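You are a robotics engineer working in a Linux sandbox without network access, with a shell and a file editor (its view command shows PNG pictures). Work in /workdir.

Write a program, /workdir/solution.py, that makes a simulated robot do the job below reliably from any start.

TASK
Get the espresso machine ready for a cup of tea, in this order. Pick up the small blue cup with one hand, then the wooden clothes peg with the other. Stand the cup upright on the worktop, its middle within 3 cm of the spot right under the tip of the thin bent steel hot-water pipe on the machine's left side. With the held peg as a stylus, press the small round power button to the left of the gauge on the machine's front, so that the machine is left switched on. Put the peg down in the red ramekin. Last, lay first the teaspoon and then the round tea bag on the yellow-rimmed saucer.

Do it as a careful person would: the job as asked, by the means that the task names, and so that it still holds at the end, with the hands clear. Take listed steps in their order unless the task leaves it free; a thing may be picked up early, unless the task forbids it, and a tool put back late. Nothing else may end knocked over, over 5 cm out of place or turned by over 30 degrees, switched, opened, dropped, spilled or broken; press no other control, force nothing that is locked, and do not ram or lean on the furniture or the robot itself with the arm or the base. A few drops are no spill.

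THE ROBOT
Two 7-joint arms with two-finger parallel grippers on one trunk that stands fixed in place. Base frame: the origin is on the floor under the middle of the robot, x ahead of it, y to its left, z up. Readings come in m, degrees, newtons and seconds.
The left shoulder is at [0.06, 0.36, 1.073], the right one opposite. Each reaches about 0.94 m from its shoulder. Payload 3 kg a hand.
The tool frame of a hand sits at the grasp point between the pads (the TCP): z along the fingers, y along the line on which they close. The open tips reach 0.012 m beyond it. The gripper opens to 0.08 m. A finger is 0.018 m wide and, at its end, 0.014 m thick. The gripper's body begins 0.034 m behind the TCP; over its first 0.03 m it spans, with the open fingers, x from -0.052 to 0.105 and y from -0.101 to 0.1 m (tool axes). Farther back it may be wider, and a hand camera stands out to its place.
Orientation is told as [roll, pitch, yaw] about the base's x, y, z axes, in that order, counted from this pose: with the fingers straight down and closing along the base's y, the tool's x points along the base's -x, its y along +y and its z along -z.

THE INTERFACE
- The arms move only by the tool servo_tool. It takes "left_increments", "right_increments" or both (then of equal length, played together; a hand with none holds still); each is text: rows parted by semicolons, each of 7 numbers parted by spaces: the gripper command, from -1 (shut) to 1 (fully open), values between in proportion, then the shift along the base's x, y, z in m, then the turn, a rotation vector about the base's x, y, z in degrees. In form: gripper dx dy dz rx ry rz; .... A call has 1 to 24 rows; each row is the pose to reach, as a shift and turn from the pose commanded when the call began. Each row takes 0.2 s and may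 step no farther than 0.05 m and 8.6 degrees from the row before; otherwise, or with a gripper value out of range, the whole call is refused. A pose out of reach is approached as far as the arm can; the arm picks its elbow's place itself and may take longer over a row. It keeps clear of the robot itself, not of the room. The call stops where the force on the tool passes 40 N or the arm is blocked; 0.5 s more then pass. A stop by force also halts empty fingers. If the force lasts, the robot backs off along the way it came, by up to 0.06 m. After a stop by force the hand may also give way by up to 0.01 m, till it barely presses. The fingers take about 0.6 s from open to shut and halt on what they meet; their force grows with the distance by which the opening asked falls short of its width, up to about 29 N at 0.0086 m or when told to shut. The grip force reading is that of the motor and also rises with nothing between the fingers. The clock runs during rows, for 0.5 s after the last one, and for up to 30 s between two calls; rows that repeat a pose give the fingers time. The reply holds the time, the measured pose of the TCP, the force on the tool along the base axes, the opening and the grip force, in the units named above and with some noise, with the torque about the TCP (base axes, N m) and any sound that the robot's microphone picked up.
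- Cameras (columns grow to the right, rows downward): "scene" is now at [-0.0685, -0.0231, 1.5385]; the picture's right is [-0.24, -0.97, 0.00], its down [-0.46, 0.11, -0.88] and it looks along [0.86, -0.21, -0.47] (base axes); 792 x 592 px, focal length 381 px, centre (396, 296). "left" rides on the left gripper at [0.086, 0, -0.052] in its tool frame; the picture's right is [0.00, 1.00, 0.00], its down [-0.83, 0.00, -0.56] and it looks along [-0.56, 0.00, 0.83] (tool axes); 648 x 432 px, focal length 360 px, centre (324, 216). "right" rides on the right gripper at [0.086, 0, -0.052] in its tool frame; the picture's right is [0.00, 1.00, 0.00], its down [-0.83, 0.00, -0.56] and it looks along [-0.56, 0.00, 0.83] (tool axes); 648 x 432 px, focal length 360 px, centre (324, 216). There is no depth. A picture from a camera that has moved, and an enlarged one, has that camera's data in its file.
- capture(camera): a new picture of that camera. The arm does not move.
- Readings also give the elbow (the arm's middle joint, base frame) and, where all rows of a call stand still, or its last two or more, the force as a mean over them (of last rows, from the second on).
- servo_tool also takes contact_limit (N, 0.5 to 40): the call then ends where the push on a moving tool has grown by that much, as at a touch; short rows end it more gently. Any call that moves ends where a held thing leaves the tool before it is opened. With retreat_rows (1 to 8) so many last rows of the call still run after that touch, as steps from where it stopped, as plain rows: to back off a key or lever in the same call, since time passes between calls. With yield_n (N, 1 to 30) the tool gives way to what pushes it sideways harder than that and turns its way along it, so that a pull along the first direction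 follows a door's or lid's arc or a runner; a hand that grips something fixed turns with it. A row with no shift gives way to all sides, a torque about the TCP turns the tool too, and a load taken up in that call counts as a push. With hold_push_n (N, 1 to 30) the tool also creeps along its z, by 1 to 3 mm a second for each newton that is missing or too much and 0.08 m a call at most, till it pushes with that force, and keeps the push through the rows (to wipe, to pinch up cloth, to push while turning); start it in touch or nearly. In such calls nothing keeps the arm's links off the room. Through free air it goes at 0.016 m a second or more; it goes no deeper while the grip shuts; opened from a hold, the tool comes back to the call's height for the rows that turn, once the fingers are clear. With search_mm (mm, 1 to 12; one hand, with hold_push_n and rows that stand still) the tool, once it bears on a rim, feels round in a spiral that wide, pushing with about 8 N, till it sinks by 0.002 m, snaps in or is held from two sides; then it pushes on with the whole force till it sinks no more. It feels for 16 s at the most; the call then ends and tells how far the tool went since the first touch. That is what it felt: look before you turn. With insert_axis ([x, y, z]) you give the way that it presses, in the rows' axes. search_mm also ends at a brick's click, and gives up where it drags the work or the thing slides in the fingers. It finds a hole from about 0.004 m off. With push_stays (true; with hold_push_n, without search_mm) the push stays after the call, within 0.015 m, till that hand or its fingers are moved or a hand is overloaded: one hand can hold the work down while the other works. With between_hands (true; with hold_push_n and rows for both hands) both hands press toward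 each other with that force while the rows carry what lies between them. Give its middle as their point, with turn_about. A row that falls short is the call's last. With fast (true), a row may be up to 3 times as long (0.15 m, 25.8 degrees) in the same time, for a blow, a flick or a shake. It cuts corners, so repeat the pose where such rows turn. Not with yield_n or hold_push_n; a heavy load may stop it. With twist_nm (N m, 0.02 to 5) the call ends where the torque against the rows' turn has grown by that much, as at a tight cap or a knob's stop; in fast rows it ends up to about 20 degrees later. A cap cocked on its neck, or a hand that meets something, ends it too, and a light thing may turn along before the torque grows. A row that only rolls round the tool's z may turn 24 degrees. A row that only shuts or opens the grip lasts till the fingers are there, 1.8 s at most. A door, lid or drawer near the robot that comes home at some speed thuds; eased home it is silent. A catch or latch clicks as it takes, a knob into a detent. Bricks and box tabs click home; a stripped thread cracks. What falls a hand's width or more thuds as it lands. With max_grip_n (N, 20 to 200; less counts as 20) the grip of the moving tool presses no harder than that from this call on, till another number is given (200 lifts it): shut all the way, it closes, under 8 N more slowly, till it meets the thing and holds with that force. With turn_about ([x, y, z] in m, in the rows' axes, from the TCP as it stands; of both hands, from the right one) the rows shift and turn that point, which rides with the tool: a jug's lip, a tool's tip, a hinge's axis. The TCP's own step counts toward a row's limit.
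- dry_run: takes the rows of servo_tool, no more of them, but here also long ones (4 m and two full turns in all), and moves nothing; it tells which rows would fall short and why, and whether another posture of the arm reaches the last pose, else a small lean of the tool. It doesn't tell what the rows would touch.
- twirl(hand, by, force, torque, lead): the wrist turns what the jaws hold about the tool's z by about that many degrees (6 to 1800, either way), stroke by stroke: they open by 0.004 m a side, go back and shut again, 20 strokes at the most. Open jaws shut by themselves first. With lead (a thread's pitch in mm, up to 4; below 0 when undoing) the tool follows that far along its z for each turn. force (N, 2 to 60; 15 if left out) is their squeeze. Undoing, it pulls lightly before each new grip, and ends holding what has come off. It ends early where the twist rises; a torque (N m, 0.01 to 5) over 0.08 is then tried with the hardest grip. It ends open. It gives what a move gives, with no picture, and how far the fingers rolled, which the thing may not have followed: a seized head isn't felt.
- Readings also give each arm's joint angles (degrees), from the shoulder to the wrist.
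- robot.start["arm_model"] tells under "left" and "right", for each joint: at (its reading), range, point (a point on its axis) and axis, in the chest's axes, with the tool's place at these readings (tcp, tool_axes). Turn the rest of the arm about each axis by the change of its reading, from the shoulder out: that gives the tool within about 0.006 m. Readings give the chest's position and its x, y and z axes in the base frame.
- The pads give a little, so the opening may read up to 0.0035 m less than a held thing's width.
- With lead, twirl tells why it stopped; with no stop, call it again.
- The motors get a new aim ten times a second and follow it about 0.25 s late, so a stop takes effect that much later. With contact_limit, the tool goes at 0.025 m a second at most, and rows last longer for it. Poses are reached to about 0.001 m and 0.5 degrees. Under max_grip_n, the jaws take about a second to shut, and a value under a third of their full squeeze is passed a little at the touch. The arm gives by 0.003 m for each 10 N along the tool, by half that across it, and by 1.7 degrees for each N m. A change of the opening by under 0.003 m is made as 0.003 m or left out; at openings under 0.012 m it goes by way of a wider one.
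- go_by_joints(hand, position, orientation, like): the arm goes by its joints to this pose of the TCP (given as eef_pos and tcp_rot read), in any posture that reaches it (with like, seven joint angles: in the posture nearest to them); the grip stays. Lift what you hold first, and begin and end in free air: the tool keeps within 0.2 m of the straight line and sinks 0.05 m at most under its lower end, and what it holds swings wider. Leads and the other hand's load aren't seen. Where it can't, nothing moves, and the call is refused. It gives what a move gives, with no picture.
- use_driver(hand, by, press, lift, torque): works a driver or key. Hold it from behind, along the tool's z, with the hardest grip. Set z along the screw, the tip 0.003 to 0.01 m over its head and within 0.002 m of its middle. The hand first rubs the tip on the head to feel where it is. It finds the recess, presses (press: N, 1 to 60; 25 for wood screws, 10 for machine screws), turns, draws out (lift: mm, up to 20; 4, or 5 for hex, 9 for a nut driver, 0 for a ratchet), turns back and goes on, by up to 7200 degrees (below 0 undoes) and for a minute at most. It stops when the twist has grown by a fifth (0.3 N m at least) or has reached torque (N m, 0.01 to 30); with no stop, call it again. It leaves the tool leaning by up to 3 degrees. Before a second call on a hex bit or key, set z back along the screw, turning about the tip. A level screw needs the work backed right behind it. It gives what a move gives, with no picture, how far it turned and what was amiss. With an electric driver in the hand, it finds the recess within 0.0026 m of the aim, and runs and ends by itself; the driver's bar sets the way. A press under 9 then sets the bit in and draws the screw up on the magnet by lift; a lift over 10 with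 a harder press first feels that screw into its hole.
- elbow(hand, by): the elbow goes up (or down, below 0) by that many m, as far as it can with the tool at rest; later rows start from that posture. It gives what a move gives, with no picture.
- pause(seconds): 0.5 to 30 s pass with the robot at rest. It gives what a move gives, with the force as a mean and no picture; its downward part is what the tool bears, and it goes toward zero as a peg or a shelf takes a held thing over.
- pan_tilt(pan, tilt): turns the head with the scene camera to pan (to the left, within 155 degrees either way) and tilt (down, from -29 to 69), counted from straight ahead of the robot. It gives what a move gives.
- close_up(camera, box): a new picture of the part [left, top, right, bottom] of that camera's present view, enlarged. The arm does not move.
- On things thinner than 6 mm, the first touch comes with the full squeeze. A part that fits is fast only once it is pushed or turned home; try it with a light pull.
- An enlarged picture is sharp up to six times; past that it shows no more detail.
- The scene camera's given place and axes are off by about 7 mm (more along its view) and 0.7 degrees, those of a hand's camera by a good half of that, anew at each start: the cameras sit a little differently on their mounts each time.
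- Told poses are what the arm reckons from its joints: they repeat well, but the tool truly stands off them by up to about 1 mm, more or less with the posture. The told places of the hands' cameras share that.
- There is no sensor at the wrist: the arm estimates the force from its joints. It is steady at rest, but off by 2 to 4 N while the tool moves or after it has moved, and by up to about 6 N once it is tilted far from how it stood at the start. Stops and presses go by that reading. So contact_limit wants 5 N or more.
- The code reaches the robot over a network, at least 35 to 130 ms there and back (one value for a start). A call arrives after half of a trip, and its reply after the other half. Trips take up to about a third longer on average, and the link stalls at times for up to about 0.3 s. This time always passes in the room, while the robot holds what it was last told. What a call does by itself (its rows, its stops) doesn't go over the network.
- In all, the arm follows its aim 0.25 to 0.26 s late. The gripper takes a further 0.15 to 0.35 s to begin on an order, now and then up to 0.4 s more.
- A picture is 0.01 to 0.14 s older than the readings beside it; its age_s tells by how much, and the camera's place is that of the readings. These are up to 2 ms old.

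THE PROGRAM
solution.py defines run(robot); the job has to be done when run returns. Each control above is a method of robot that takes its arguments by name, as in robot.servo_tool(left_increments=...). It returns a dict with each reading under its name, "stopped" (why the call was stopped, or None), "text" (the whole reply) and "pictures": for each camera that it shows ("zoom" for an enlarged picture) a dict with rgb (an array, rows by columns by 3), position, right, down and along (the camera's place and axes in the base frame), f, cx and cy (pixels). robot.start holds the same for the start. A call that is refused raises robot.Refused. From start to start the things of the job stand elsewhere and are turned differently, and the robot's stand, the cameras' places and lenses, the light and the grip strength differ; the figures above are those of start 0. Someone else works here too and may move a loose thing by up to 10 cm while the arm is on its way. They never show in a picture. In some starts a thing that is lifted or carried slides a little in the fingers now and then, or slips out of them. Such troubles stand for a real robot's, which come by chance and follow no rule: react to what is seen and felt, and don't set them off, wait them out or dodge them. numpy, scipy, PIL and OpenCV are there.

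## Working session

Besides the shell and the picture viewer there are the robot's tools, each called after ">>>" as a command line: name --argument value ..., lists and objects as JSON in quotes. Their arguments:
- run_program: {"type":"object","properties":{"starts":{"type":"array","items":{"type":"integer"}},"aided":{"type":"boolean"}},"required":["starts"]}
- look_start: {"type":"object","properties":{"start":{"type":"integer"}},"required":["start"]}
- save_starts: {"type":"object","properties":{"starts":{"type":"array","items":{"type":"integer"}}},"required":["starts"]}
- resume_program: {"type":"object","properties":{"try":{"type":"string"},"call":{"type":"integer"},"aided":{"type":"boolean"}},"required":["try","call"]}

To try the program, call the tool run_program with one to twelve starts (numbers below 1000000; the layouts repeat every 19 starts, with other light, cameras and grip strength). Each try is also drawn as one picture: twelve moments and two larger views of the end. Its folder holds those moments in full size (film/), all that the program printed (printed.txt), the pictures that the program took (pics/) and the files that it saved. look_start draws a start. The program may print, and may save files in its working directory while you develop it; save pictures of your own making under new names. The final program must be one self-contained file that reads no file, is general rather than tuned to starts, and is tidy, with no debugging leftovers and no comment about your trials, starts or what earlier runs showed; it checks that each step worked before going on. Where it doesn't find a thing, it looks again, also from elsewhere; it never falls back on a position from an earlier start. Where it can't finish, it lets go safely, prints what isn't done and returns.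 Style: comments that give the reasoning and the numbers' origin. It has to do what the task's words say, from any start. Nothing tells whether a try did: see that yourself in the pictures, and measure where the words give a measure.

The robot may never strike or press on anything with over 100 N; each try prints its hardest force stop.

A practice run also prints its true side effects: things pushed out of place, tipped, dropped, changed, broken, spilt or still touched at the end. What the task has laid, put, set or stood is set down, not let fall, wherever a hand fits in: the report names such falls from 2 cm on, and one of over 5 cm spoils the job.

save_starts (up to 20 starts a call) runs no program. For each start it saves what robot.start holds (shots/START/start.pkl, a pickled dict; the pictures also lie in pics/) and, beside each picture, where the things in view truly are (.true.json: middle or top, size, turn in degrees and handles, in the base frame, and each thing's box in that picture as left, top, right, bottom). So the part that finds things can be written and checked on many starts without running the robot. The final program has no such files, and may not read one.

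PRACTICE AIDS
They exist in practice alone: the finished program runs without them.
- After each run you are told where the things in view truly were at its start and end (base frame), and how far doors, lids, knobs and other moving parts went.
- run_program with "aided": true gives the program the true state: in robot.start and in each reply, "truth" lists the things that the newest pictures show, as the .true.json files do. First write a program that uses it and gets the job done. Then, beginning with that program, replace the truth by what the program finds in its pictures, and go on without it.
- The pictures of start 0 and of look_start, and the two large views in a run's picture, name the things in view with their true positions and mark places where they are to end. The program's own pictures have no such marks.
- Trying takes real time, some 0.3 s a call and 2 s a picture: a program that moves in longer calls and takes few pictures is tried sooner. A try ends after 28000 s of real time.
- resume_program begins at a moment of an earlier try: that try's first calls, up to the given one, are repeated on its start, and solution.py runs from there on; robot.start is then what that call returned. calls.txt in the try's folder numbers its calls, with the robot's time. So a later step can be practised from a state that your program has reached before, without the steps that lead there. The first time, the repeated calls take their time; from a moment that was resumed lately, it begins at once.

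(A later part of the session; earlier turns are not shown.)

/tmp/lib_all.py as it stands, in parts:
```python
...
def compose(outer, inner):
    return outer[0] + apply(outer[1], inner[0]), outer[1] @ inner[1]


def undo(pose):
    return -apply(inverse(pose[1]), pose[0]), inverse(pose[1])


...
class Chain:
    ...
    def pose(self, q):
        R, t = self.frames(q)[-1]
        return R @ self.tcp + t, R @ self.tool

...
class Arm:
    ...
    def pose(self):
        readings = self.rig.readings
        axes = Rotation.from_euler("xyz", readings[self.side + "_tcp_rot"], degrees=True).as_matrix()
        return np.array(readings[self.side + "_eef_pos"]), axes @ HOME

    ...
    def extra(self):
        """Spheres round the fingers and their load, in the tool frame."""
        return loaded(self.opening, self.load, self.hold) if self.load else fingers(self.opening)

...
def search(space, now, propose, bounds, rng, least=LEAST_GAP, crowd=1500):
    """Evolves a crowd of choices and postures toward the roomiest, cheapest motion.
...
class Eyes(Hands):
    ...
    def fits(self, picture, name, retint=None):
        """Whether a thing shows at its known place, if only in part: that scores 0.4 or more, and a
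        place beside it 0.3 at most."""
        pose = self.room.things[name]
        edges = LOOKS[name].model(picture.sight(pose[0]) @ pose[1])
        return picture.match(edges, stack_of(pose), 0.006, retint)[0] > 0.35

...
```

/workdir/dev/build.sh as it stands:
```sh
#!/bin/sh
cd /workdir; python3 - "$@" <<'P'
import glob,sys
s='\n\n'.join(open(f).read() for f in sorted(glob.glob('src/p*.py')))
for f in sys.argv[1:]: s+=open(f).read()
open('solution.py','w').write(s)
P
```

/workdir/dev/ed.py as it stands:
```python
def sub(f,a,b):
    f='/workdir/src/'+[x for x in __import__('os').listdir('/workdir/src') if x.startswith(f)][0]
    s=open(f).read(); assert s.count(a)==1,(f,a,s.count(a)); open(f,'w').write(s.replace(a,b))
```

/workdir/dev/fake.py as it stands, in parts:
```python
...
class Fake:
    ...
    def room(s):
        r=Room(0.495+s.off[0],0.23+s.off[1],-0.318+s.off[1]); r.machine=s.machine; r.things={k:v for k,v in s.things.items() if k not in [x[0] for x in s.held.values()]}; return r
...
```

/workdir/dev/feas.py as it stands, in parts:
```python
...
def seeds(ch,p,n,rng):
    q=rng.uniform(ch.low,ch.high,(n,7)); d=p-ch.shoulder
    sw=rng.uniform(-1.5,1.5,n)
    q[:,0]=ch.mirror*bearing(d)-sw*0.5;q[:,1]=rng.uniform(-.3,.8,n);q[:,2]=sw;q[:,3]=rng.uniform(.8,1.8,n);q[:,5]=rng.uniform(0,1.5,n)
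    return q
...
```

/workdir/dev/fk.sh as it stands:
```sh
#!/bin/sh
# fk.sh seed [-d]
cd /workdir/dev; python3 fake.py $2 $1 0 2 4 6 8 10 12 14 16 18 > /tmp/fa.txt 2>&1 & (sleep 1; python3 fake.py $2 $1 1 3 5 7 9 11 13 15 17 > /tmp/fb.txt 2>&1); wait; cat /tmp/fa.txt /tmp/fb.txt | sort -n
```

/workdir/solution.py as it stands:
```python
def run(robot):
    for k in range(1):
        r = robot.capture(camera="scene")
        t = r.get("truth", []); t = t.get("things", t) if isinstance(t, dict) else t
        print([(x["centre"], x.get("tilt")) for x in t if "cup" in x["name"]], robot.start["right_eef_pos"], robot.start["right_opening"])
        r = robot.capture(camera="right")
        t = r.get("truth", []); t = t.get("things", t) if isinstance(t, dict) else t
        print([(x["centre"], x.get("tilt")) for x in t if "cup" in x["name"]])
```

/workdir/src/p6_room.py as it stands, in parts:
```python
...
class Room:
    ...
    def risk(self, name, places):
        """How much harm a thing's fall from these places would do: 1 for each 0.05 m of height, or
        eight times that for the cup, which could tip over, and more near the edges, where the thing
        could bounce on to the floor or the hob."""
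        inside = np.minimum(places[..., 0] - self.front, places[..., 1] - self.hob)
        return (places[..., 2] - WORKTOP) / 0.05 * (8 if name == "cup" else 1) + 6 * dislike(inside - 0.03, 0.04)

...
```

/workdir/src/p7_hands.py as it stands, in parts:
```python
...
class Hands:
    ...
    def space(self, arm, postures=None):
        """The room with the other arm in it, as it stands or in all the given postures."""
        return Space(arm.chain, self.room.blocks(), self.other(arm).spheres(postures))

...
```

```bash
cd /workdir && sed -n 38,53p dev/fake.py | cut -c1-260; sed -n 100,125p dev/fake.py | cut -c1-260
```

```text
            if h in s.held: s.things[s.held[h][0]]=compose((p,R),s.held[h][1])
        return r
    def sweep(s,h,qs):
        r=s.room(); ex=loaded(s.op[h],*s.held[h]) if h in s.held else fingers(s.op[h]); c,rad=s.ch[h].outline(qs,ex)
        for k,b in r.blocks().items():
            g=(distance(b,c)-rad).min()
            if g<s.least[0]: s.least=(round(float(g),4),k,h,round(s.t))
    def go_by_joints(s,hand,position,orientation,like):
        s.sweep(hand,np.linspace(s.q[hand],np.radians(like),30))
        s.t+=0.8+np.abs(np.array(like)-np.degrees(s.q[hand])).max()/38; s.q[hand]=np.radians(like); s.hops+=1; r=s.reply()
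        if s.hops==s.move_at:
            names=[k for k in s.room().things if k not in s.inside and not (k=='cup' and s.on) and not any(RESTS[x].holder==k for x in s.inside)]
            if names: k=s.rng.choice(names); print('  ## moved',k); s.shove(k,s.things[k][0],0.1,0.3)
        if s.hops>=s.slip_at and hand in s.held and s.held[hand][0]!='cup':
            k=s.held.pop(hand)[0]; print('  ## slipped',k); s.drop(k); s.op[hand]=0; s.slip_at=1e9; r=s.reply(); r['stopped']='the held thing left the tool'
        return r
lib.border=lambda pics,first,last,out,offs: 0.485+W.off[0] if out[0] else 0.23+W.off[1] if out[1]>0 else -0.325+W.off[1]
lib.calibrate=lambda pads,panels=(),machine=(0,0,0):(np.zeros(6),W.machine)
class J(Job):
    def plan(self,arm,space,propose,bounds,purpose,**o):
        plan=super().plan(arm,space,propose,bounds,purpose,**o); print('  plan',arm.side,purpose,plan.choice.round(2),plan.poses[0][0].round(2),np.degrees(plan.postures[0]).round()); return plan
def one(n,seed,disturb,verbose=False):
    global W
    W=Fake(n,seed,disturb); t=time.process_time(); out=io.StringIO()
    with contextlib.redirect_stdout(out):
        j=J(W); j.rng=np.random.default_rng(seed)
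        try: j.run()
        except Exception:
            import traceback; print('CRASH',traceback.format_exc())
    txt=out.getvalue(); open(f'/tmp/fake_{n}_{seed}.txt','w').write(txt)
    ok=W.on and len(W.inside)==3 and np.linalg.norm((W.things['cup'][0]-W.room().spot)[:2])<0.025 and 'All done' in txt
    notes=[l.replace('Setback: ','').replace('the ','') for l in txt.splitlines() if l.startswith(('Setback','Not done','CRASH','  ## m','  ## s')) or 'SHORT' in l]
    import collections
    print(txt if verbose else '',n,seed,'ok' if ok else 'FAIL','t',round(W.t),'cpu',round(time.process_time()-t),W.least if W.least[0]<0.002 else '',' | '.join(f'{k}'+(f' x{v}' if v>1 else '') for k,v in collections.Counter(notes).items()),flush=True)
if __name__=='__main__':
    a=[x for x in sys.argv[1:] if x[0]!='-']
    for n in a[1:]: one(int(n),int(a[0]),'-d' in sys.argv,'-v' in sys.argv)
```

```bash
cd /workdir && python3 - <<'E'
s=open('dev/fake.py').read()
s=s.replace("        s.t+=0.8+np.abs","""        if hand in s.held:
            z=compose(s.ch[hand].pose(np.linspace(s.q[hand],np.radians(like),20)),s.held[hand][1])[0][:,2]-WORKTOP
            s.__dict__.setdefault('hs',{}).setdefault(s.held[hand][0],[]).extend(z)
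        s.t+=0.8+np.abs""",1)
s=s.replace("'cpu',round(time.process_time()-t),","' '.join('%s %.0f/%.0f/%.0f(%d)'%(k[:3],1000*min(v),1000*np.mean(v),1000*max(v),len(v)/20) for k,v in W.hs.items()),")
open('dev/fake.py','w').write(s)
E
(timeout 570 sh dev/fk.sh 2 2>&1 | cut -c1-190)
```

```text
 0 2 ok t 176 cup 20/74/200(12) peg 26/231/301(6) spo 20/46/55(2) tea 20/69/103(2)  
 1 2 ok t 162 cup 20/28/33(2) peg 26/203/291(5) spo 21/60/80(2) tea 20/64/97(3)  
 2 2 ok t 179 cup 20/51/94(7) peg 26/166/283(8) spo 20/52/65(2) tea 20/56/77(2)  
 3 2 ok t 163 cup 20/25/30(2) peg 26/194/284(6) spo 20/64/86(2) tea 20/73/106(3)  
 4 2 ok t 170 cup 13/25/41(4) peg 26/184/280(6) spo 20/53/76(3) tea 20/70/106(2)  
 5 2 ok t 183 cup 20/58/106(8) peg 26/218/340(6) spo 20/54/69(2) tea 20/43/52(2) (-0.0042, 'worktop', 'right', 70)    SHORT [0.3857]
 6 2 ok t 170 cup 19/65/115(8) peg 26/171/292(4) spo 20/59/79(2) tea 20/48/59(2)  
 7 2 ok t 191 cup 20/103/275(13) peg 26/172/303(6) spo 20/52/67(2) tea 20/44/53(2)  
 8 2 ok t 153 cup 20/28/32(2) peg 26/209/285(6) spo 20/44/55(1) tea 20/46/57(2)  
 9 2 ok t 183 cup 20/85/154(12) peg 26/188/306(6) spo 20/57/78(2) tea 20/64/92(2)  
 10 2 ok t 152 cup 19/24/32(3) peg 26/187/284(5) spo 20/48/61(2) tea 20/46/55(2)  
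 11 2 ok t 151 cup 20/23/33(3) peg 26/197/285(4) spo 21/88/151(3) tea 20/65/96(2)  
 12 2 ok t 178 cup 20/61/190(10) peg 26/183/322(8) spo 20/49/61(2) tea 20/48/61(2) (-0.01, 'fittings', 'left', 0) 
 13 2 ok t 182 cup 20/97/264(10) peg 26/197/283(5) spo 21/51/68(2) tea 20/65/94(2)  
 14 2 ok t 177 cup 20/71/177(6) peg 26/218/336(8) spo 20/50/68(2) tea 20/60/83(2)  
 15 2 ok t 162 cup 17/30/45(5) peg 26/170/283(6) spo 20/58/75(2) tea 20/65/93(2)  
 16 2 ok t 148 cup 20/34/67(5) peg 26/221/288(4) spo 20/96/152(2) tea 20/36/53(1)  
 17 2 ok t 166 peg 26/164/284(5) cup 20/38/50(2) spo 20/64/84(3) tea 20/59/79(3)  
 18 2 ok t 165 cup 20/58/126(7) peg 26/169/324(5) spo 20/62/81(2) tea 20/38/52(2)  
```

```bash
cd /workdir && for n in 0 7 9 12 13 14 5; do echo "== $n"; grep -h "plan right\|SHORT" /tmp/fake_${n}_2.txt | sed -n '/take the cup/,/put the cup/p' | sed 's/  */ /g' | cut -c1-170; done
```

```text
== 0
 plan right take the cup [-0.35 0.78 0.05 0.09 0.53 -0.23 0.01 0.1 ] [ 0.62 -0.1 0.98] [-90. -26. 114. 127. -55. 16. 103.]
 plan right make room [ 0.84 -0.17 0.95 1. -0.01 0.04] [ 0.83 -0.17 1. ] [-19. 42. 38. 96. -0. 8. -35.]
 plan right put the cup down [-0.3 0.01 0.1 ] [0.76 0.07 0.98] [ 13. 51. 37. 74. -86. 59. 98.]
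== 7
 plan right take the cup [-0.35 0.6 0.05 -0.58 0.95 0.31 0. 0.13] [ 0.65 -0.1 0.97] [ -2. 22. 36. 122. -111. 59. -46.]
 plan right make room [ 0.75 -0.1 0.95 1.75 0. 0.02] [ 0.74 -0.1 1. ] [-15. 36. 32. 97. 67. 48. 61.]
 plan right put the cup down [-0.22 0. 0.1 ] [0.76 0.07 0.97] [ 14. 49. 34. 82. -112. 60. -65.]
== 9
 plan right take the cup [-1. 0.7 0.05 -0.71 0.22 -0.02 0.01 0.17] [ 0.76 -0.22 0.97] [ 17. 38. 10. 92. -83. 76. -53.]
 plan right make room [ 0.8 -0. 0.95 2.37 -0.02 -0.03] [ 0.8 -0.01 1. ] [ 5. 47. 18. 76. 76. 50. 66.]
 plan right put the cup down [-0.13 0.01 0.1 ] [0.81 0.11 0.97] [ 29. 59. 13. 59. -99. 46. -73.]
== 12
 plan right take the cup [-0.71 0.44 0.05 -0.17 0.5 0.24 0.01 0.41] [ 0.69 -0.16 0.97] [ 16. 24. 14. 113. -90. 63. -50.]
 plan right make room [ 0.78 -0.14 0.94 2.09 0. -0.01] [ 0.78 -0.15 1. ] [ 17. 37. -15. 89. 85. 70. 61.]
 plan right put the cup down [-0.03 0.01 0.25] [0.81 0.01 0.97] [ 35. 45. -11. 79. -97. 23. -62.]
== 13
 plan right take the cup [-0.47 0.81 0.05 -0.45 0.5 0.05 0. 0.11] [ 0.69 -0.06 0.97] [ 47. 29. -13. 107. -92. 54. -47.]
 plan right make room [ 0.74 -0.05 0.95 1.9 0. -0.01] [ 0.74 -0.06 1. ] [ 29. 36. -20. 95. 97. 70. 56.]
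 plan right put the cup down [0.01 0. 0.1 ] [0.81 0.11 0.97] [ 39. 57. -9. 60. -92. 29. -67.]
== 14
 plan right take the cup [-0.67 0.72 0.05 -0.53 0.62 0.07 0. 0.17] [ 0.69 -0.05 0.97] [ 44. 32. -6. 101. -81. 65. -51.]
 plan right make room [ 0.72 -0.1 0.95 2.35 -0.03 0.01] [ 0.72 -0.11 1. ] [14. 36. -9. 91. 79. 81. 52.]
 plan right put the cup down [-0.22 0. 0.1 ] [0.81 0.11 0.97] [ 37. 61. 2. 54. -87. 48. -74.]
== 5
 plan right take the cup [ 0.13 0.64 0.05 -0.38 0.52 0.47 0.01 0.31] [ 0.84 -0.16 0.97] [ 2. 42. 14. 81. -149. 14. -37.]
 plan right make room [ 0.88 -0.12 0.94 1.01 0.02 -0.03] [ 0.88 -0.12 1. ] [ 3. 53. 10. 66. 79. 49. 71.]
 plan right put the cup down [0.48 0. 0.18] [0.86 0.06 0.97] [ 40. 71. -14. 42. 92. -2. 103.]
```

```bash
cd /workdir && cat > /tmp/e7.py <<'E'
import sys; sys.path.insert(0,'/workdir/dev')
from ed import sub
sub('p5','''def dislike(margin, scale):''','''def care(load):
    """The cup could tip over if it slipped, so its carrying counts eightfold."""
    return 8 if load == "cup" else 1


def dislike(margin, scale):''')
sub('p5','''                burdens[k, rows] = (2 * dislike(gap - least, 0.008) + dislike(freedom, np.radians(6))
                                    + 300 * miss + ~fits[rows])
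                if k == 0:
                    burdens[0, rows] += 0.2 * np.linalg.norm((postures[:, -1] - now) * LEVERS, axis=1)
                    ways''','''                sweep = np.linalg.norm((postures[:, -1] - (seeds[0, rows] if k else now)) * LEVERS, axis=1)
                burdens[k, rows] = (2 * dislike(gap - least, 0.008) + dislike(freedom, np.radians(6))
                                    + 0.2 * care(leg.gone) * sweep + 300 * miss + ~fits[rows])
                if k == 0:
                    ways''')
sub('p6','''1 for each 0.05 m of height, or
        eight times that for the cup, which could tip over, and more near the edges, where the thing
        could bounce on to the floor or the hob."""''','''1 for each 0.05 m of height, and
        more near the edges, where it could bounce on to the floor or the hob."""''')
sub('p6','''(places[..., 2] - WORKTOP) / 0.05 * (8 if name == "cup" else 1) +''','''care(name) * (places[..., 2] - WORKTOP) / 0.05 +''')
sub('p7','''            return [(Leg([compose(thing, undo(arm.hold))], arm.extra()), 0.3 * room.risk(arm.load, thing[0]))]''',
'''            leg = Leg([compose(thing, undo(arm.hold))], arm.extra(), gone=arm.load)
            return [(leg, 0.3 * room.risk(arm.load, thing[0]))]''')
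E
python3 /tmp/e7.py; (timeout 570 sh dev/fk.sh 2 2>&1 | cut -c1-190)
```

```text
 0 2 ok t 163 cup 20/34/54(4) peg 26/243/316(5) spo 20/55/71(2) tea 20/34/52(2)  
 1 2 ok t 155 cup 20/37/50(3) peg 26/186/283(5) spo 21/74/109(2) tea 20/49/61(2)  
 2 2 ok t 183 cup 20/62/102(8) peg 26/235/321(10) spo 20/41/54(2) tea 20/38/51(2)  
 3 2 ok t 165 cup 20/21/23(2) peg 26/172/283(6) spo 20/72/105(2) tea 20/45/54(2)  
 4 2 ok t 164 peg 26/175/347(6) cup 20/21/21(1) spo 20/48/62(2) tea 20/81/126(2)  
 5 2 ok t 168 cup 20/26/31(2) peg 26/220/333(6) spo 20/62/89(2) tea 20/54/73(2)  
 6 2 ok t 175 cup 20/94/249(8) peg 26/199/300(5) spo 20/56/79(5) tea 20/50/65(2)  
 7 2 ok t 164 cup 20/27/32(2) peg 26/202/305(6) spo 20/54/67(2) tea 20/51/72(2)  
 8 2 ok t 161 cup 20/26/33(3) peg 26/194/317(6) spo 20/54/68(2) tea 20/93/151(2)  
 9 2 ok t 152 cup 20/27/35(2) peg 26/168/283(4) spo 20/54/73(2) tea 20/62/87(2)  
 10 2 ok t 147 cup 20/21/23(2) peg 26/201/283(4) spo 20/60/79(2) tea 20/60/85(2)  
 11 2 ok t 144 cup 20/26/32(2) peg 26/183/283(3) spo 21/60/79(2) tea 20/43/53(2)  
 12 2 ok t 152 cup 20/39/59(3) peg 26/195/282(4) spo 20/66/90(2) tea 20/55/75(2) (-0.01, 'fittings', 'left', 0) 
 13 2 ok t 158 cup 20/28/39(4) peg 26/149/285(5) spo 21/74/108(3) tea 20/49/61(2)  
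 14 2 ok t 167 cup 20/75/208(6) peg 26/235/378(6) spo 20/43/54(2) tea 20/42/52(1)  
 15 2 ok t 157 cup 20/26/32(4) peg 26/188/284(5) spo 20/47/59(2) tea 20/51/66(2)  
 16 2 ok t 151 cup 16/31/58(4) peg 26/160/283(5) spo 20/67/96(2) tea 20/35/51(1)  
 17 2 ok t 162 cup 20/38/71(3) peg 26/218/302(4) spo 20/56/73(2) tea 20/78/120(3)  
 18 2 ok t 166 cup 20/34/51(4) peg 26/171/283(4) spo 20/47/57(2) tea 20/64/91(2)  
```

```bash
cd /workdir && for n in 2 6 14; do echo "== $n"; grep -h "plan " /tmp/fake_${n}_2.txt | sed -n '/take the cup/,/put the cup/p' | sed 's/  */ /g; s/\[[^]]*\]//' | cut -c1-170; done
```

```text
== 2
 plan right take the cup  [0.66 0.04 0.97] [ 29. 36. 20. 98. -96. 71. -52.]
 plan left take the peg  [0.72 0.19 0.93] [ 53. 44. -48. 90. 30. 63. 94.]
 plan right make room  [ 0.73 -0.05 0.99] [11. 37. 1. 90. 79. 69. 56.]
 plan right put the cup down  [0.76 0.12 0.97] [ 33. 53. 13. 69. -97. 56. -66.]
== 6
 plan right take the cup  [ 0.75 -0.12 0.97] [ 45. 33. -21. 102. -88. 46. -50.]
 plan left take the peg  [0.7 0.12 0.93] [ 48. 36. -33. 95. 20. 53. -118.]
 plan right make room  [ 0.72 -0.07 1. ] [ 28. 35. -21. 95. 87. 75. 56.]
 plan right put the cup down  [0.81 0.11 0.97] [ 41. 59. -20. 58. -97. 9. -62.]
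== 14
 plan right take the cup  [ 0.69 -0.05 0.97] [ 51. 33. -15. 100. -76. 63. -52.]
 plan left take the peg  [0.7 0.11 0.94] [ 55. 36. -32. 97. -18. 50. -89.]
 plan right make room  [ 0.7 -0.11 1. ] [ 39. 34. -38. 102. 94. 82. 51.]
 plan right put the cup down  [0.81 0.11 0.97] [ 49. 62. -22. 57. -68. 36. -75.]
```

```bash
cd /workdir && cat > /tmp/e8.py <<'E'
import sys; sys.path.insert(0,'/workdir/dev')
from ed import sub
sub('p7','''        """Takes an arm out of the way of the other's postures. A load stays low over the worktop,
        and the cup upright."""''','''        """Takes an arm out of the way of the other's postures. A load stays low over the worktop.
        The cup stays upright, and turns little if that will do: more would roll the wrist over."""''')
sub('p7','''        tip = (-0.05, 0.05) if arm.load == "cup" else (-1, 1)
        bounds = [(room.front - 0.05, room.front + 0.35), (room.hob, room.wall), (WORKTOP + 0.02, WORKTOP + 0.35),
                  ANY_WAY, tip, tip]
        space.apart += gap - 0.02
        self.go(arm, self.plan(arm, space, propose, [bounds], "make room", least=0.012).postures[0])
''','''
        def bounds(height, yaw):
            tip = (-0.05, 0.05) if arm.load == "cup" else (-1, 1)
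            return [[(room.front - 0.05, room.front + 0.35), (room.hob, room.wall),
                     (WORKTOP + 0.02, WORKTOP + height), (-yaw, yaw), tip, tip]]
        space.apart += gap - 0.02
        plan = arm.load == "cup" and search(space, arm.q, propose, bounds(0.05, 1.0), self.rng, least=0.012)
        plan = plan or self.plan(arm, space, propose, bounds(0.35, np.pi), "make room", least=0.012)
        self.go(arm, plan.postures[0])
''')
E
python3 /tmp/e8.py; (timeout 280 sh dev/fk.sh 2 2>&1 | cut -c1-190 | awk '{printf "%s %s", $1,$3; for(i=4;i<=NF;i++) if($i=="cup") printf " %s", $(i+1); for(i=14;i<=NF;i++) printf " %s",$i; printf " | "}'); echo;  (timeout 280 sh dev/fk.sh 3 2>&1 | cut -c1-190 | awk '{printf "%s %s", $1,$3; for(i=4;i<=NF;i++) if($i=="cup") printf " %s", $(i+1); for(i=14;i<=NF;i++) printf " %s",$i; printf " | "}')
```

```text
0 ok 20/46/75(4) | 1 ok 20/31/41(3) | 2 ok 20/29/36(3) | 3 ok 20/23/26(2) | 4 ok 20/21/21(1) | 5 ok 20/25/28(2) | 6 ok 20/26/33(2) | 7 ok 20/25/30(2) | 8 ok 20/24/25(2) | 9 ok 20/23/26(2) | 10 ok 20/23/26(2) | 11 ok 20/26/33(2) | 12 ok 20/38/56(3) (-0.01, 'fittings', 'left', 0) | 13 ok 20/27/34(3) | 14 ok 20/28/43(3) | 15 ok 20/24/34(3) | 16 ok 20/43/72(4) | 17 ok 20/39/66(3) | 18 ok 20/25/27(2) | 
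0 ok 20/35/49(4) | 1 ok 20/26/35(2) | 2 ok 20/23/24(2) | 3 ok 20/24/26(2) | 4 ok 20/24/28(2) | 5 ok 18/33/58(3) | 6 ok 20/26/30(2) | 7 ok 20/24/27(2) | 8 ok 20/23/25(2) | 9 ok 20/26/35(2) | 10 ok 20/22/23(2) | 11 ok 20/27/34(2) | 12 ok 20/34/53(3) (-0.01, 'fittings', 'left', 0) | 13 ok 20/30/42(2) | 14 ok 20/31/39(3) | 15 ok 20/26/30(2) | 16 ok 20/44/87(3) | 17 ok 20/37/62(3) | 18 ok 20/24/25(2) | 
```

```bash
cd /workdir && sh dev/build.sh dev/stub.py && awk 'length>120' src/*.py
```

```text
(no output)
```

>>> run_program --starts '[81,82,83,84,85,86,87,88,89,90]' --aided true

```text
start 81: the program ran to its end; ended at 176 s after 103 calls; force stops 0; side effects: none; picture: runs/021_start81/film.png
truly, at the start (base frame, m): espresso cup middle [0.868, -0.159, 0.949], turned 0.0 degrees; dolly peg middle [0.778, 0.085, 0.926], turned -3.0 degrees; hot water spout spot top [0.877, 0.066, 0.92], turned 0.0 degrees; espresso power button middle [0.924, -0.02, 1.203], slid to -0.0 (shut 0.0, open 0.003); ramekin middle [0.678, -0.015, 0.943], turned 164.0 degrees; teaspoon middle [0.864, -0.224, 0.927], turned 175.0 degrees; saucer middle [0.69, -0.23, 0.929], turned 0.0 degrees; tea bag middle [0.66, -0.12, 0.925]
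truly, at the end (base frame, m): espresso cup middle [0.883, 0.064, 0.949], turned 4.0 degrees; dolly peg middle [0.666, -0.026, 0.959], turned -44.0 degrees; hot water spout spot top [0.877, 0.066, 0.92], turned 0.0 degrees; espresso power button middle [0.924, -0.02, 1.203], slid to -0.0 (shut 0.0, open 0.003); ramekin middle [0.678, -0.015, 0.943], turned 164.0 degrees; teaspoon middle [0.664, -0.232, 0.94], turned 43.0 degrees; saucer middle [0.69, -0.23, 0.929], turned 0.0 degrees; tea bag middle [0.707, -0.252, 0.933]
truly, parts that move: espresso power button slides from 0 (shut) to 3 (open) mm: -0 at the start, -0 to 2.7 on the way, -0 at the end; hot water dial turns from 0 (shut) to 90 (open) degrees: 0 at the start, 0 to 0 on the way, 0 at the end; group head clamp slides from 0 (shut) to 9 (open) mm: 0 at the start, 0 to 0 on the way, 0 at the end; kettle lid turns from 0 (shut) to 82 (open) degrees: -0 at the start, -0 to -0 on the way, -0 at the end; brew button slides from 0 (shut) to 3 (open) mm: -0 at the start, -0 to -0 on the way, -0 at the end; cutlery top drawer slides from 0 (shut) to 420 (open) mm: 0 at the start, 0 to 0 on the way, 0 at the end; kettle switch turns from 0 (shut) to 14 (open) degrees: 0 at the start, 0 to 0 on the way, 0 at the end; far hob knob turns from 0 (shut) to 160 (open) degrees: 0 at the start, 0 to 0 on the way, 0 at the end
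All done.
cpu 24

start 82: the program ran to its end; ended at 176 s after 104 calls; force stops 0; side effects: none; picture: runs/021_start82/film.png
truly, at the start (base frame, m): espresso cup middle [0.774, -0.124, 0.949], turned 0.0 degrees; dolly peg middle [0.718, 0.137, 0.926], turned 143.0 degrees; hot water spout spot top [0.827, 0.116, 0.92], turned 0.0 degrees; espresso power button middle [0.874, 0.03, 1.203], slid to -0.0 (shut 0.0, open 0.003); ramekin middle [0.608, 0.044, 0.943], turned 79.0 degrees; teaspoon middle [0.799, -0.21, 0.927], turned -15.0 degrees; saucer middle [0.64, -0.18, 0.929], turned 0.0 degrees; tea bag middle [0.61, -0.07, 0.925]; fridge door middle [0.561, 0.624, 1.486], turned to 0.0 degrees (shut 0.0, open 100.0)
truly, at the end (base frame, m): espresso cup middle [0.829, 0.121, 0.949], turned 24.0 degrees; dolly peg middle [0.659, 0.007, 0.96], turned -156.0 degrees; ramekin middle [0.654, 0.022, 0.943], turned 78.0 degrees; teaspoon middle [0.665, -0.179, 0.94], turned 146.0 degrees; saucer middle [0.64, -0.18, 0.929], turned 0.0 degrees; tea bag middle [0.628, -0.199, 0.933]
truly, parts that move: espresso power button slides from 0 (shut) to 3 (open) mm: -0 at the start, -0 to 2.7 on the way, -0 at the end; fridge door turns from 0 (shut) to 100 (open) degrees: 0 at the start, 0 to 0 on the way, 0 at the end; hot water dial turns from 0 (shut) to 90 (open) degrees: 0 at the start, 0 to 0 on the way, 0 at the end; group head clamp slides from 0 (shut) to 9 (open) mm: 0 at the start, 0 to 0 on the way, 0 at the end; kettle lid turns from 0 (shut) to 82 (open) degrees: -0 at the start, -0 to -0 on the way, -0 at the end; brew button slides from 0 (shut) to 3 (open) mm: -0 at the start, -0 to -0 on the way, -0 at the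 end; cutlery top drawer slides from 0 (shut) to 420 (open) mm: 0 at the start, 0 to 0 on the way, 0 at the end; kettle switch turns from 0 (shut) to 14 (open) degrees: 0 at the start, 0 to 0 on the way, 0 at the end
TRUE moved ramekin [0.608 0.044 0.943] [0.654, 0.022, 0.943] 0
TRUE hold off peg tool mm [-5.  -0.6  5. ] 14 open 0.013
TRUE hold off peg tool mm [-4.6 -1.2  4.5] 70 open 0.013
All done.
cpu 26

start 83: the program ran to its end; ended at 192 s after 112 calls; force stops 0; side effects: none; picture: runs/021_start83/film.png
truly, at the start (base frame, m): espresso cup middle [0.679, -0.106, 0.949], turned 0.0 degrees; dolly peg middle [0.656, 0.101, 0.926], turned 30.0 degrees; hot water spout spot top [0.777, 0.066, 0.92], turned 0.0 degrees; espresso power button middle [0.824, -0.02, 1.203], slid to -0.0 (shut 0.0, open 0.003); ramekin middle [0.527, 0.104, 0.943], turned -107.0 degrees; teaspoon middle [0.773, -0.248, 0.927], turned 78.0 degrees; saucer middle [0.59, -0.23, 0.929], turned 0.0 degrees; tea bag middle [0.56, -0.12, 0.925]; brew button middle [0.895, -0.075, 1.203], slid to -0.0 (shut 0.0, open 0.003); hot water dial middle [0.841, 0.08, 1.203], turned to 0.0 degrees (shut 0.0, open 90.0); fridge door middle [0.511, 0.574, 1.486], turned to 0.0 degrees (shut 0.0, open 100.0)
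truly, at the end (base frame, m): espresso cup middle [0.779, 0.068, 0.949], turned 30.0 degrees; dolly peg middle [0.514, 0.097, 0.958], turned -79.0 degrees; hot water spout spot top [0.777, 0.066, 0.92], turned 0.0 degrees; espresso power button middle [0.824, -0.02, 1.203], slid to -0.0 (shut 0.0, open 0.003); ramekin middle [0.527, 0.103, 0.943], turned -106.0 degrees; teaspoon middle [0.555, -0.233, 0.939], turned 55.0 degrees; saucer middle [0.59, -0.23, 0.929], turned 0.0 degrees; tea bag middle [0.605, -0.247, 0.933]; fridge door middle [0.511, 0.574, 1.486], turned to 0.0 degrees (shut 0.0, open 100.0)
truly, parts that move: espresso power button slides from 0 (shut) to 3 (open) mm: -0 at the start, -0 to 2.1 on the way, -0 at the end; brew button slides from 0 (shut) to 3 (open) mm: -0 at the start, -0 to -0 on the way, -0 at the end; hot water dial turns from 0 (shut) to 90 (open) degrees: 0 at the start, 0 to 0 on the way, 0 at the end; fridge door turns from 0 (shut) to 100 (open) degrees: 0 at the start, 0 to 0 on the way, 0 at the end; group head clamp slides from 0 (shut) to 9 (open) mm: 0 at the start, 0 to 0 on the way, 0 at the end; kettle lid turns from 0 (shut) to 82 (open) degrees: -0 at the start, -0 to -0 on the way, -0 at the end; kettle switch turns from 0 (shut) to 14 (open) degrees: 0 at the start, 0 to 0 on the way, 0 at the end; cutlery top drawer slides from 0 (shut) to 420 (open) mm: 0 at the start, 0 to 0 on the way, 0 at the end
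Setback: the fingers missed the cup.
TRUE moved cup [ 0.679 -0.106  0.949] [0.77, -0.11, 0.949] 0
TRUE hold off spoon tool mm [ 1.9  2.7 -5.3] 95 open 0.0019
All done.
cpu 28

start 84: the program ran to its end; ended at 178 s after 109 calls; force stops 0; side effects: none; picture: runs/021_start84/film.png
truly, at the start (base frame, m): espresso cup middle [0.665, 0.058, 0.949], turned 0.0 degrees; dolly peg middle [0.648, 0.21, 0.926], turned -121.0 degrees; hot water spout spot top [0.777, 0.166, 0.92], turned 0.0 degrees; espresso power button middle [0.824, 0.08, 1.203], slid to -0.0 (shut 0.0, open 0.003); ramekin middle [0.526, 0.163, 0.943], turned 96.0 degrees; teaspoon middle [0.763, -0.133, 0.927], turned 105.0 degrees; saucer middle [0.553, -0.149, 0.929], turned -82.0 degrees; tea bag middle [0.56, -0.02, 0.925]; hot water dial middle [0.841, 0.18, 1.203], turned to 0.0 degrees (shut 0.0, open 90.0)
truly, at the end (base frame, m): espresso cup middle [0.779, 0.171, 0.949], turned 31.0 degrees; dolly peg middle [0.512, 0.16, 0.959], turned 111.0 degrees; ramekin middle [0.526, 0.163, 0.943], turned 96.0 degrees; teaspoon middle [0.571, -0.138, 0.943], turned 147.0 degrees; saucer middle [0.553, -0.149, 0.929], turned -82.0 degrees; tea bag middle [0.545, -0.168, 0.933]
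truly, parts that move: espresso power button slides from 0 (shut) to 3 (open) mm: -0 at the start, -0 to 2.8 on the way, -0 at the end; hot water dial turns from 0 (shut) to 90 (open) degrees: 0 at the start, 0 to 0 on the way, 0 at the end; group head clamp slides from 0 (shut) to 9 (open) mm: 0 at the start, 0 to 0 on the way, 0 at the end; kettle lid turns from 0 (shut) to 82 (open) degrees: -0 at the start, -0 to -0 on the way, -0 at the end; brew button slides from 0 (shut) to 3 (open) mm: -0 at the start, -0 to -0 on the way, -0 at the end; kettle switch turns from 0 (shut) to 14 (open) degrees: 0 at the start, 0 to 0 on the way, 0 at the end; mug cupboard door turns from 0 (shut) to 100 (open) degrees: 0 at the start, 0 to 0 on the way, 0 at the end; cutlery top drawer slides from 0 (shut) to 420 (open) mm: 0 at the start, 0 to 0 on the way, 0 at the end
All done.
cpu 27

start 85: the program ran to its end; ended at 193 s after 113 calls; force stops 0; side effects: none; picture: runs/021_start85/film.png
truly, at the start (base frame, m): espresso cup middle [0.786, -0.218, 0.949], turned 0.0 degrees; dolly peg middle [0.734, 0.217, 0.926], turned 163.0 degrees; hot water spout spot top [0.827, 0.116, 0.92], turned 0.0 degrees; espresso power button middle [0.874, 0.03, 1.203], slid to -0.0 (shut 0.0, open 0.003); ramekin middle [0.572, 0.146, 0.943], turned 87.0 degrees; teaspoon middle [0.816, -0.141, 0.927], turned -176.0 degrees; saucer middle [0.64, -0.18, 0.929], turned 0.0 degrees; tea bag middle [0.61, -0.07, 0.925]
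truly, at the end (base frame, m): espresso cup middle [0.824, 0.125, 0.949], turned 68.0 degrees; dolly peg middle [0.586, 0.043, 0.959], turned 147.0 degrees; hot water spout spot top [0.827, 0.116, 0.92], turned 0.0 degrees; ramekin middle [0.598, 0.054, 0.943], turned 85.0 degrees; teaspoon middle [0.664, -0.177, 0.94], turned 154.0 degrees; saucer middle [0.64, -0.18, 0.929], turned 0.0 degrees; tea bag middle [0.628, -0.207, 0.933]
truly, parts that move: espresso power button slides from 0 (shut) to 3 (open) mm: -0 at the start, -0 to 1.8 on the way, -0 at the end; hot water dial turns from 0 (shut) to 90 (open) degrees: 0 at the start, 0 to 0 on the way, 0 at the end; group head clamp slides from 0 (shut) to 9 (open) mm: 0 at the start, 0 to 0 on the way, 0 at the end; kettle lid turns from 0 (shut) to 82 (open) degrees: -0 at the start, -0 to -0 on the way, -0 at the end; brew button slides from 0 (shut) to 3 (open) mm: -0 at the start, -0 to -0 on the way, -0 at the end; kettle switch turns from 0 (shut) to 14 (open) degrees: 0 at the start, 0 to 0 on the way, 0 at the end; cutlery top drawer slides from 0 (shut) to 420 (open) mm: 0 at the start, 0 to 0 on the way, 0 at the end; far hob knob turns from 0 (shut) to 160 (open) degrees: 0 at the start, 0 to 0 on the way, 0 at the end
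TRUE moved ramekin [0.572 0.146 0.943] [0.598, 0.055, 0.943] 0
TRUE hold off peg tool mm [ 1.5 -0.1  4. ] 27 open 0.0132
TRUE hold off peg tool mm [1.2 0.1 5.1] 49 open 0.0129
All done.
cpu 29

start 86: the program ran to its end; ended at 184 s after 103 calls; force stops 0; side effects: none; picture: runs/021_start86/film.png
truly, at the start (base frame, m): espresso cup middle [0.719, -0.072, 0.949], turned 0.0 degrees; dolly peg middle [0.683, 0.118, 0.926], turned 17.0 degrees; hot water spout spot top [0.827, 0.066, 0.92], turned 0.0 degrees; espresso power button middle [0.874, -0.02, 1.203], slid to -0.0 (shut 0.0, open 0.003); ramekin middle [0.588, 0.013, 0.943], turned 17.0 degrees; teaspoon middle [0.797, -0.225, 0.927], turned 33.0 degrees; saucer middle [0.64, -0.23, 0.929], turned 0.0 degrees; tea bag middle [0.61, -0.12, 0.925]; fridge door middle [0.561, 0.574, 1.486], turned to 0.0 degrees (shut 0.0, open 100.0)
truly, at the end (base frame, m): espresso cup middle [0.827, 0.073, 0.949], turned 46.0 degrees; dolly peg middle [0.577, 0.01, 0.957], turned -93.0 degrees; hot water spout spot top [0.827, 0.066, 0.92], turned 0.0 degrees; ramekin middle [0.588, 0.013, 0.943], turned 18.0 degrees; teaspoon middle [0.666, -0.224, 0.94], turned 150.0 degrees; saucer middle [0.64, -0.23, 0.929], turned 0.0 degrees; tea bag middle [0.63, -0.254, 0.933]
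truly, parts that move: espresso power button slides from 0 (shut) to 3 (open) mm: -0 at the start, -0 to 1.9 on the way, -0 at the end; fridge door turns from 0 (shut) to 100 (open) degrees: 0 at the start, 0 to 0 on the way, 0 at the end; hot water dial turns from 0 (shut) to 90 (open) degrees: 0 at the start, 0 to 0 on the way, 0 at the end; group head clamp slides from 0 (shut) to 9 (open) mm: 0 at the start, 0 to 0 on the way, 0 at the end; kettle lid turns from 0 (shut) to 82 (open) degrees: -0 at the start, -0 to -0 on the way, -0 at the end; brew button slides from 0 (shut) to 3 (open) mm: -0 at the start, -0 to -0 on the way, -0 at the end; kettle switch turns from 0 (shut) to 14 (open) degrees: 0 at the start, 0 to 0 on the way, 0 at the end; cutlery top drawer slides from 0 (shut) to 420 (open) mm: 0 at the start, 0 to 0 on the way, 0 at the end
TRUE moved cup [ 0.719 -0.072  0.949] [0.703, -0.13, 0.949] 0
TRUE hold off peg tool mm [ 4.5  0.1 -0.2] 33 open 0.013
TRUE hold off spoon tool mm [ 4.8 -0.2 -0.2] 4 open 0.0043
All done.
cpu 27

start 87: the program ran to its end; ended at 175 s after 102 calls; force stops 0; side effects: none; picture: runs/021_start87/film.png
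truly, at the start (base frame, m): espresso cup middle [0.749, -0.06, 0.949], turned 0.0 degrees; dolly peg middle [0.65, 0.199, 0.926], turned 0.0 degrees; hot water spout spot top [0.827, 0.116, 0.92], turned 0.0 degrees; espresso power button middle [0.874, 0.03, 1.203], slid to -0.0 (shut 0.0, open 0.003); ramekin middle [0.62, 0.07, 0.943], turned 0.0 degrees; teaspoon middle [0.77, -0.19, 0.927], turned 0.0 degrees; saucer middle [0.64, -0.18, 0.929], turned 0.0 degrees; tea bag middle [0.61, -0.07, 0.925]; fridge door middle [0.561, 0.624, 1.486], turned to 0.0 degrees (shut 0.0, open 100.0); brew button middle [0.945, -0.025, 1.203], slid to -0.0 (shut 0.0, open 0.003)
truly, at the end (base frame, m): espresso cup middle [0.835, 0.123, 0.949], turned 40.0 degrees; dolly peg middle [0.613, 0.053, 0.96], turned -25.0 degrees; hot water spout spot top [0.827, 0.116, 0.92], turned 0.0 degrees; ramekin middle [0.62, 0.07, 0.943], turned 0.0 degrees; teaspoon middle [0.657, -0.183, 0.94], turned 151.0 degrees; saucer middle [0.64, -0.18, 0.929], turned 0.0 degrees; tea bag middle [0.629, -0.211, 0.933]
truly, parts that move: espresso power button slides from 0 (shut) to 3 (open) mm: -0 at the start, -0 to 3 on the way, -0 at the end; fridge door turns from 0 (shut) to 100 (open) degrees: 0 at the start, 0 to 0 on the way, 0 at the end; brew button slides from 0 (shut) to 3 (open) mm: -0 at the start, -0 to -0 on the way, -0 at the end; hot water dial turns from 0 (shut) to 90 (open) degrees: 0 at the start, 0 to 0 on the way, 0 at the end; group head clamp slides from 0 (shut) to 9 (open) mm: 0 at the start, 0 to 0 on the way, 0 at the end; kettle lid turns from 0 (shut) to 82 (open) degrees: -0 at the start, -0 to -0 on the way, -0 at the end; kettle switch turns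 from 0 (shut) to 14 (open) degrees: 0 at the start, 0 to 0 on the way, 0 at the end; cutlery top drawer slides from 0 (shut) to 420 (open) mm: 0 at the start, 0 to 0 on the way, 0 at the end
TRUE hold off spoon tool mm [ 1.1 -3.9 -4.5] 91 open 0.0019
All done.
cpu 25

start 88: the program ran to its end; ended at 206 s after 111 calls; force stops 0; side effects: none; picture: runs/021_start88/film.png
truly, at the start (base frame, m): espresso cup middle [0.713, -0.166, 0.949], turned 0.0 degrees; dolly peg middle [0.702, 0.076, 0.926], turned 50.0 degrees; hot water spout spot top [0.827, 0.016, 0.92], turned 0.0 degrees; espresso power button middle [0.874, -0.07, 1.203], slid to -0.0 (shut 0.0, open 0.003); ramekin middle [0.65, -0.038, 0.943], turned -176.0 degrees; teaspoon middle [0.808, -0.266, 0.927], turned 84.0 degrees; saucer middle [0.64, -0.28, 0.929], turned 0.0 degrees; tea bag middle [0.61, -0.17, 0.925]; fridge door middle [0.561, 0.524, 1.486], turned to 0.0 degrees (shut 0.0, open 100.0)
truly, at the end (base frame, m): espresso cup middle [0.825, 0.022, 0.949], turned 43.0 degrees; dolly peg middle [0.643, -0.056, 0.96], turned -22.0 degrees; espresso power button middle [0.874, -0.07, 1.203], slid to -0.0 (shut 0.0, open 0.003); ramekin middle [0.65, -0.038, 0.943], turned -176.0 degrees; teaspoon middle [0.662, -0.275, 0.94], turned 151.0 degrees; saucer middle [0.64, -0.28, 0.929], turned 0.0 degrees; tea bag middle [0.629, -0.305, 0.933]; fridge door middle [0.561, 0.524, 1.486], turned to 0.0 degrees (shut 0.0, open 100.0)
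truly, parts that move: espresso power button slides from 0 (shut) to 3 (open) mm: -0 at the start, -0 to 2.1 on the way, -0 at the end; fridge door turns from 0 (shut) to 100 (open) degrees: 0 at the start, 0 to 0 on the way, 0 at the end; hot water dial turns from 0 (shut) to 90 (open) degrees: 0 at the start, 0 to 0 on the way, 0 at the end; group head clamp slides from 0 (shut) to 9 (open) mm: 0 at the start, 0 to 0 on the way, 0 at the end; kettle lid turns from 0 (shut) to 82 (open) degrees: -0 at the start, -0 to -0 on the way, -0 at the end; brew button slides from 0 (shut) to 3 (open) mm: -0 at the start, -0 to -0 on the way, -0 at the end; kettle switch turns from 0 (shut) to 14 (open) degrees: 0 at the start, 0 to 0 on the way, 0 at the end; cutlery top drawer slides from 0 (shut) to 420 (open) mm: 0 at the start, 0 to 0 on the way, 0 at the end
Setback: the peg slipped out of the fingers.
TRUE moved peg [0.702 0.076 0.926] [0.704, 0.072, 0.926] 0
TRUE hold off peg tool mm [ 1.8 -0.1  3.8] 62 open 0.0133
All done.
cpu 38

start 89: the program ran to its end; ended at 213 s after 125 calls; force stops 0; side effects: none; picture: runs/021_start89/film.png
truly, at the start (base frame, m): espresso cup middle [0.715, -0.063, 0.949], turned 0.0 degrees; dolly peg middle [0.725, 0.162, 0.926], turned -33.0 degrees; hot water spout spot top [0.827, 0.116, 0.92], turned 0.0 degrees; espresso power button middle [0.874, 0.03, 1.203], slid to -0.0 (shut 0.0, open 0.003); ramekin middle [0.601, 0.173, 0.943], turned -44.0 degrees; teaspoon middle [0.77, -0.19, 0.927], turned 0.0 degrees; saucer middle [0.64, -0.18, 0.929], turned 0.0 degrees; tea bag middle [0.61, -0.07, 0.925]
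truly, at the end (base frame, m): espresso cup middle [0.829, 0.124, 0.949], turned 41.0 degrees; dolly peg middle [0.588, 0.165, 0.958], turned -63.0 degrees; espresso power button middle [0.874, 0.03, 1.203], slid to -0.0 (shut 0.0, open 0.003); ramekin middle [0.601, 0.173, 0.943], turned -44.0 degrees; teaspoon middle [0.675, -0.154, 0.939], turned 168.0 degrees; saucer middle [0.64, -0.178, 0.929], turned 2.0 degrees; tea bag middle [0.639, -0.201, 0.933]
truly, parts that move: espresso power button slides from 0 (shut) to 3 (open) mm: -0 at the start, -0 to 3 on the way, -0 at the end; brew button slides from 0 (shut) to 3 (open) mm: -0 at the start, -0 to -0 on the way, -0 at the end; hot water dial turns from 0 (shut) to 90 (open) degrees: 0 at the start, 0 to 0 on the way, 0 at the end; group head clamp slides from 0 (shut) to 9 (open) mm: 0 at the start, 0 to 0 on the way, 0 at the end; kettle lid turns from 0 (shut) to 82 (open) degrees: -0 at the start, -0 to -0 on the way, -0 at the end; kettle switch turns from 0 (shut) to 14 (open) degrees: 0 at the start, 0 to 0 on the way, 0 at the end; cutlery top drawer slides from 0 (shut) to 420 (open) mm: 0 at the start, 0 to 0 on the way, 0 at the end; far hob knob turns from 0 (shut) to 160 (open) degrees: 0 at the start, 0 to 0 on the way, 0 at the end
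Setback: the fingers missed the peg.
TRUE moved peg [0.725 0.162 0.926] [0.726, 0.067, 0.926] 0
TRUE hold off spoon tool mm [-7.6 10.9 -4.2] 90 open 0.006
All done.
cpu 37

start 90: the program ran to its end; ended at 201 s after 119 calls; force stops 0; side effects: none; picture: runs/021_start90/film.png
truly, at the start (base frame, m): espresso cup middle [0.71, -0.056, 0.949], turned 0.0 degrees; dolly peg middle [0.724, 0.131, 0.926], turned -47.0 degrees; hot water spout spot top [0.827, 0.116, 0.92], turned 0.0 degrees; espresso power button middle [0.874, 0.03, 1.203], slid to -0.0 (shut 0.0, open 0.003); ramekin middle [0.617, 0.212, 0.943], turned 82.0 degrees; teaspoon middle [0.764, -0.152, 0.927], turned 35.0 degrees; saucer middle [0.597, -0.205, 0.929], turned 9.0 degrees; tea bag middle [0.61, -0.07, 0.925]
truly, at the end (base frame, m): espresso cup middle [0.835, 0.119, 0.949], turned 29.0 degrees; dolly peg middle [0.608, 0.202, 0.958], turned -34.0 degrees; hot water spout spot top [0.827, 0.116, 0.92], turned 0.0 degrees; ramekin middle [0.617, 0.212, 0.943], turned 82.0 degrees; teaspoon middle [0.619, -0.201, 0.94], turned 156.0 degrees; saucer middle [0.597, -0.205, 0.929], turned 9.0 degrees; tea bag middle [0.59, -0.234, 0.933]
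truly, parts that move: espresso power button slides from 0 (shut) to 3 (open) mm: -0 at the start, -0 to 2.8 on the way, -0 at the end; hot water dial turns from 0 (shut) to 90 (open) degrees: 0 at the start, 0 to 0 on the way, 0 at the end; group head clamp slides from 0 (shut) to 9 (open) mm: 0 at the start, 0 to 0 on the way, 0 at the end; kettle lid turns from 0 (shut) to 82 (open) degrees: -0 at the start, -0 to -0 on the way, -0 at the end; brew button slides from 0 (shut) to 3 (open) mm: -0 at the start, -0 to -0 on the way, -0 at the end; cutlery top drawer slides from 0 (shut) to 420 (open) mm: 0 at the start, 0 to 0 on the way, 0 at the end; kettle switch turns from 0 (shut) to 14 (open) degrees: 0 at the start, 0 to 0 on the way, 0 at the end; far hob knob turns from 0 (shut) to 160 (open) degrees: 0 at the start, 0 to 0 on the way, 0 at the end
Setback: the fingers met something on their way to the peg.
TRUE moved peg [0.724 0.131 0.926] [0.672, 0.118, 0.926] 0
All done.
cpu 28
```

```bash
cd /workdir && for r in runs/021_*; do awk -v r=$(basename $r) '/plan right take the spoon/{p=$0} /took spoon|missed the spoon/{g=p; sub(/.*gap /,"",g); sub(/.*spoon \[/,"",p); sub(/\].*/,"",p); split(p,a," "); printf "%s al %s tilt %s lean %s skew %s flip %s over %s -> %s gap %s\n", r, a[1],a[2],a[3],a[4],a[5],a[6], ($1=="took"?$3:"MISS"), g}' $r/log.txt; done | sed 's/  */ /g'; for r in runs/01[123]_*; do awk -v r=$(basename $r) '/plan right take the spoon/{p=$0} /took spoon|missed the spoon/{sub(/.*spoon \[/,"",p); sub(/\].*/,"",p); split(p,a," "); if (a[3]>0.04||a[3]<-0.04||$3<0.004) printf "%s al %s tilt %s lean %s skew %s over %s -> %s\n", r, a[1],a[2],a[3],a[4],a[6], ($1=="took"?$3:"MISS")}' $r/log.txt; done
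```

```text
021_start81 al 0.011 tilt -0.199 lean 0.072 skew -0. flip 0.664 over 0.002 -> 0.0046 gap 0.0123 q [ 29. 55. -31. 62. 20. 58. -171.] 1.3s
021_start82 al 0.008 tilt 0.083 lean -0.155 skew -0.001 flip 0.973 over 0.002 -> 0.0047 gap 0.0093 q [ 22. 48. -13. 68. -0. 65. 27.] 1.4s
021_start83 al 0.009 tilt -0.124 lean -0.004 skew -0.231 flip 0.231 over 0.002 -> 0.0019 gap 0.0120 q [ 28. 45. -24. 75. 12. 68. -58.] 1.5s
021_start84 al 0.001 tilt 0.069 lean 0.004 skew 0.009 flip -0.76 over 0.002 -> 0.0055 gap 0.0194 q [ 35. 45. -25. 76. 24. 64. 82.] 1.4s
021_start85 al 0.001 tilt -0.186 lean -0.007 skew -0.017 flip 0.531 over 0.002 -> 0.0051 gap 0.0280 q [ 19. 47. -3. 70. 0. 52. -166.] 1.4s
021_start86 al 0.009 tilt 0.017 lean -0.013 skew 0.005 flip 0.563 over 0.002 -> 0.0043 gap 0.0220 q [ 20. 47. -15. 70. 11. 64. -27.] 1.4s
021_start87 al 0.012 tilt 0.328 lean -0.019 skew -0.718 flip -0.31 over 0.002 -> 0.0023 gap 0.0192 q [ 17. 38. -0. 87. -22. 48. -109.] 1.4s
021_start88 al 0.001 tilt -0.102 lean -0.006 skew 0.03 flip 0.559 over 0.002 -> 0.0052 gap 0.0298 q [ 35. 56. -44. 66. 31. 71. -88.] 1.3s
021_start89 al 0.011 tilt 0.225 lean -0.031 skew -0.794 flip -0.191 over 0.002 -> 0.006 gap 0.0216 q [ 31. 42. -21. 81. 2. 54. -120.] 1.4s
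021_start90 al 0.002 tilt 0.016 lean 0.005 skew -0.026 flip 0.462 over 0.002 -> 0.005 gap 0.0358 q [ 11. 41. 7. 78. -5. 60. -13.] 1.3s
011_start39 al 0.009 tilt 0.317 lean -0.006 skew -0.672 over 0.002 -> 0.0018
011_start49 al 0.002 tilt -0.064 lean -0.126 skew 0.14 over 0.002 -> 0.0049
012_start51 al 0.012 tilt 0.509 lean -0.016 skew -0.687 over 0.002 -> 0.0024
013_start58 al 0.002 tilt -0.146 lean -0.093 skew 0.172 over 0.002 -> 0.0049
013_start62 al 0.012 tilt -0.275 lean 0.059 skew -0.081 over 0.002 -> 0.0049
013_start63 al 0.004 tilt 0.059 lean -0.134 skew 0.005 over 0.005 -> 0.0046
013_start68 al 0.012 tilt 0.444 lean -0.023 skew -0.609 over 0.002 -> 0.0021
```

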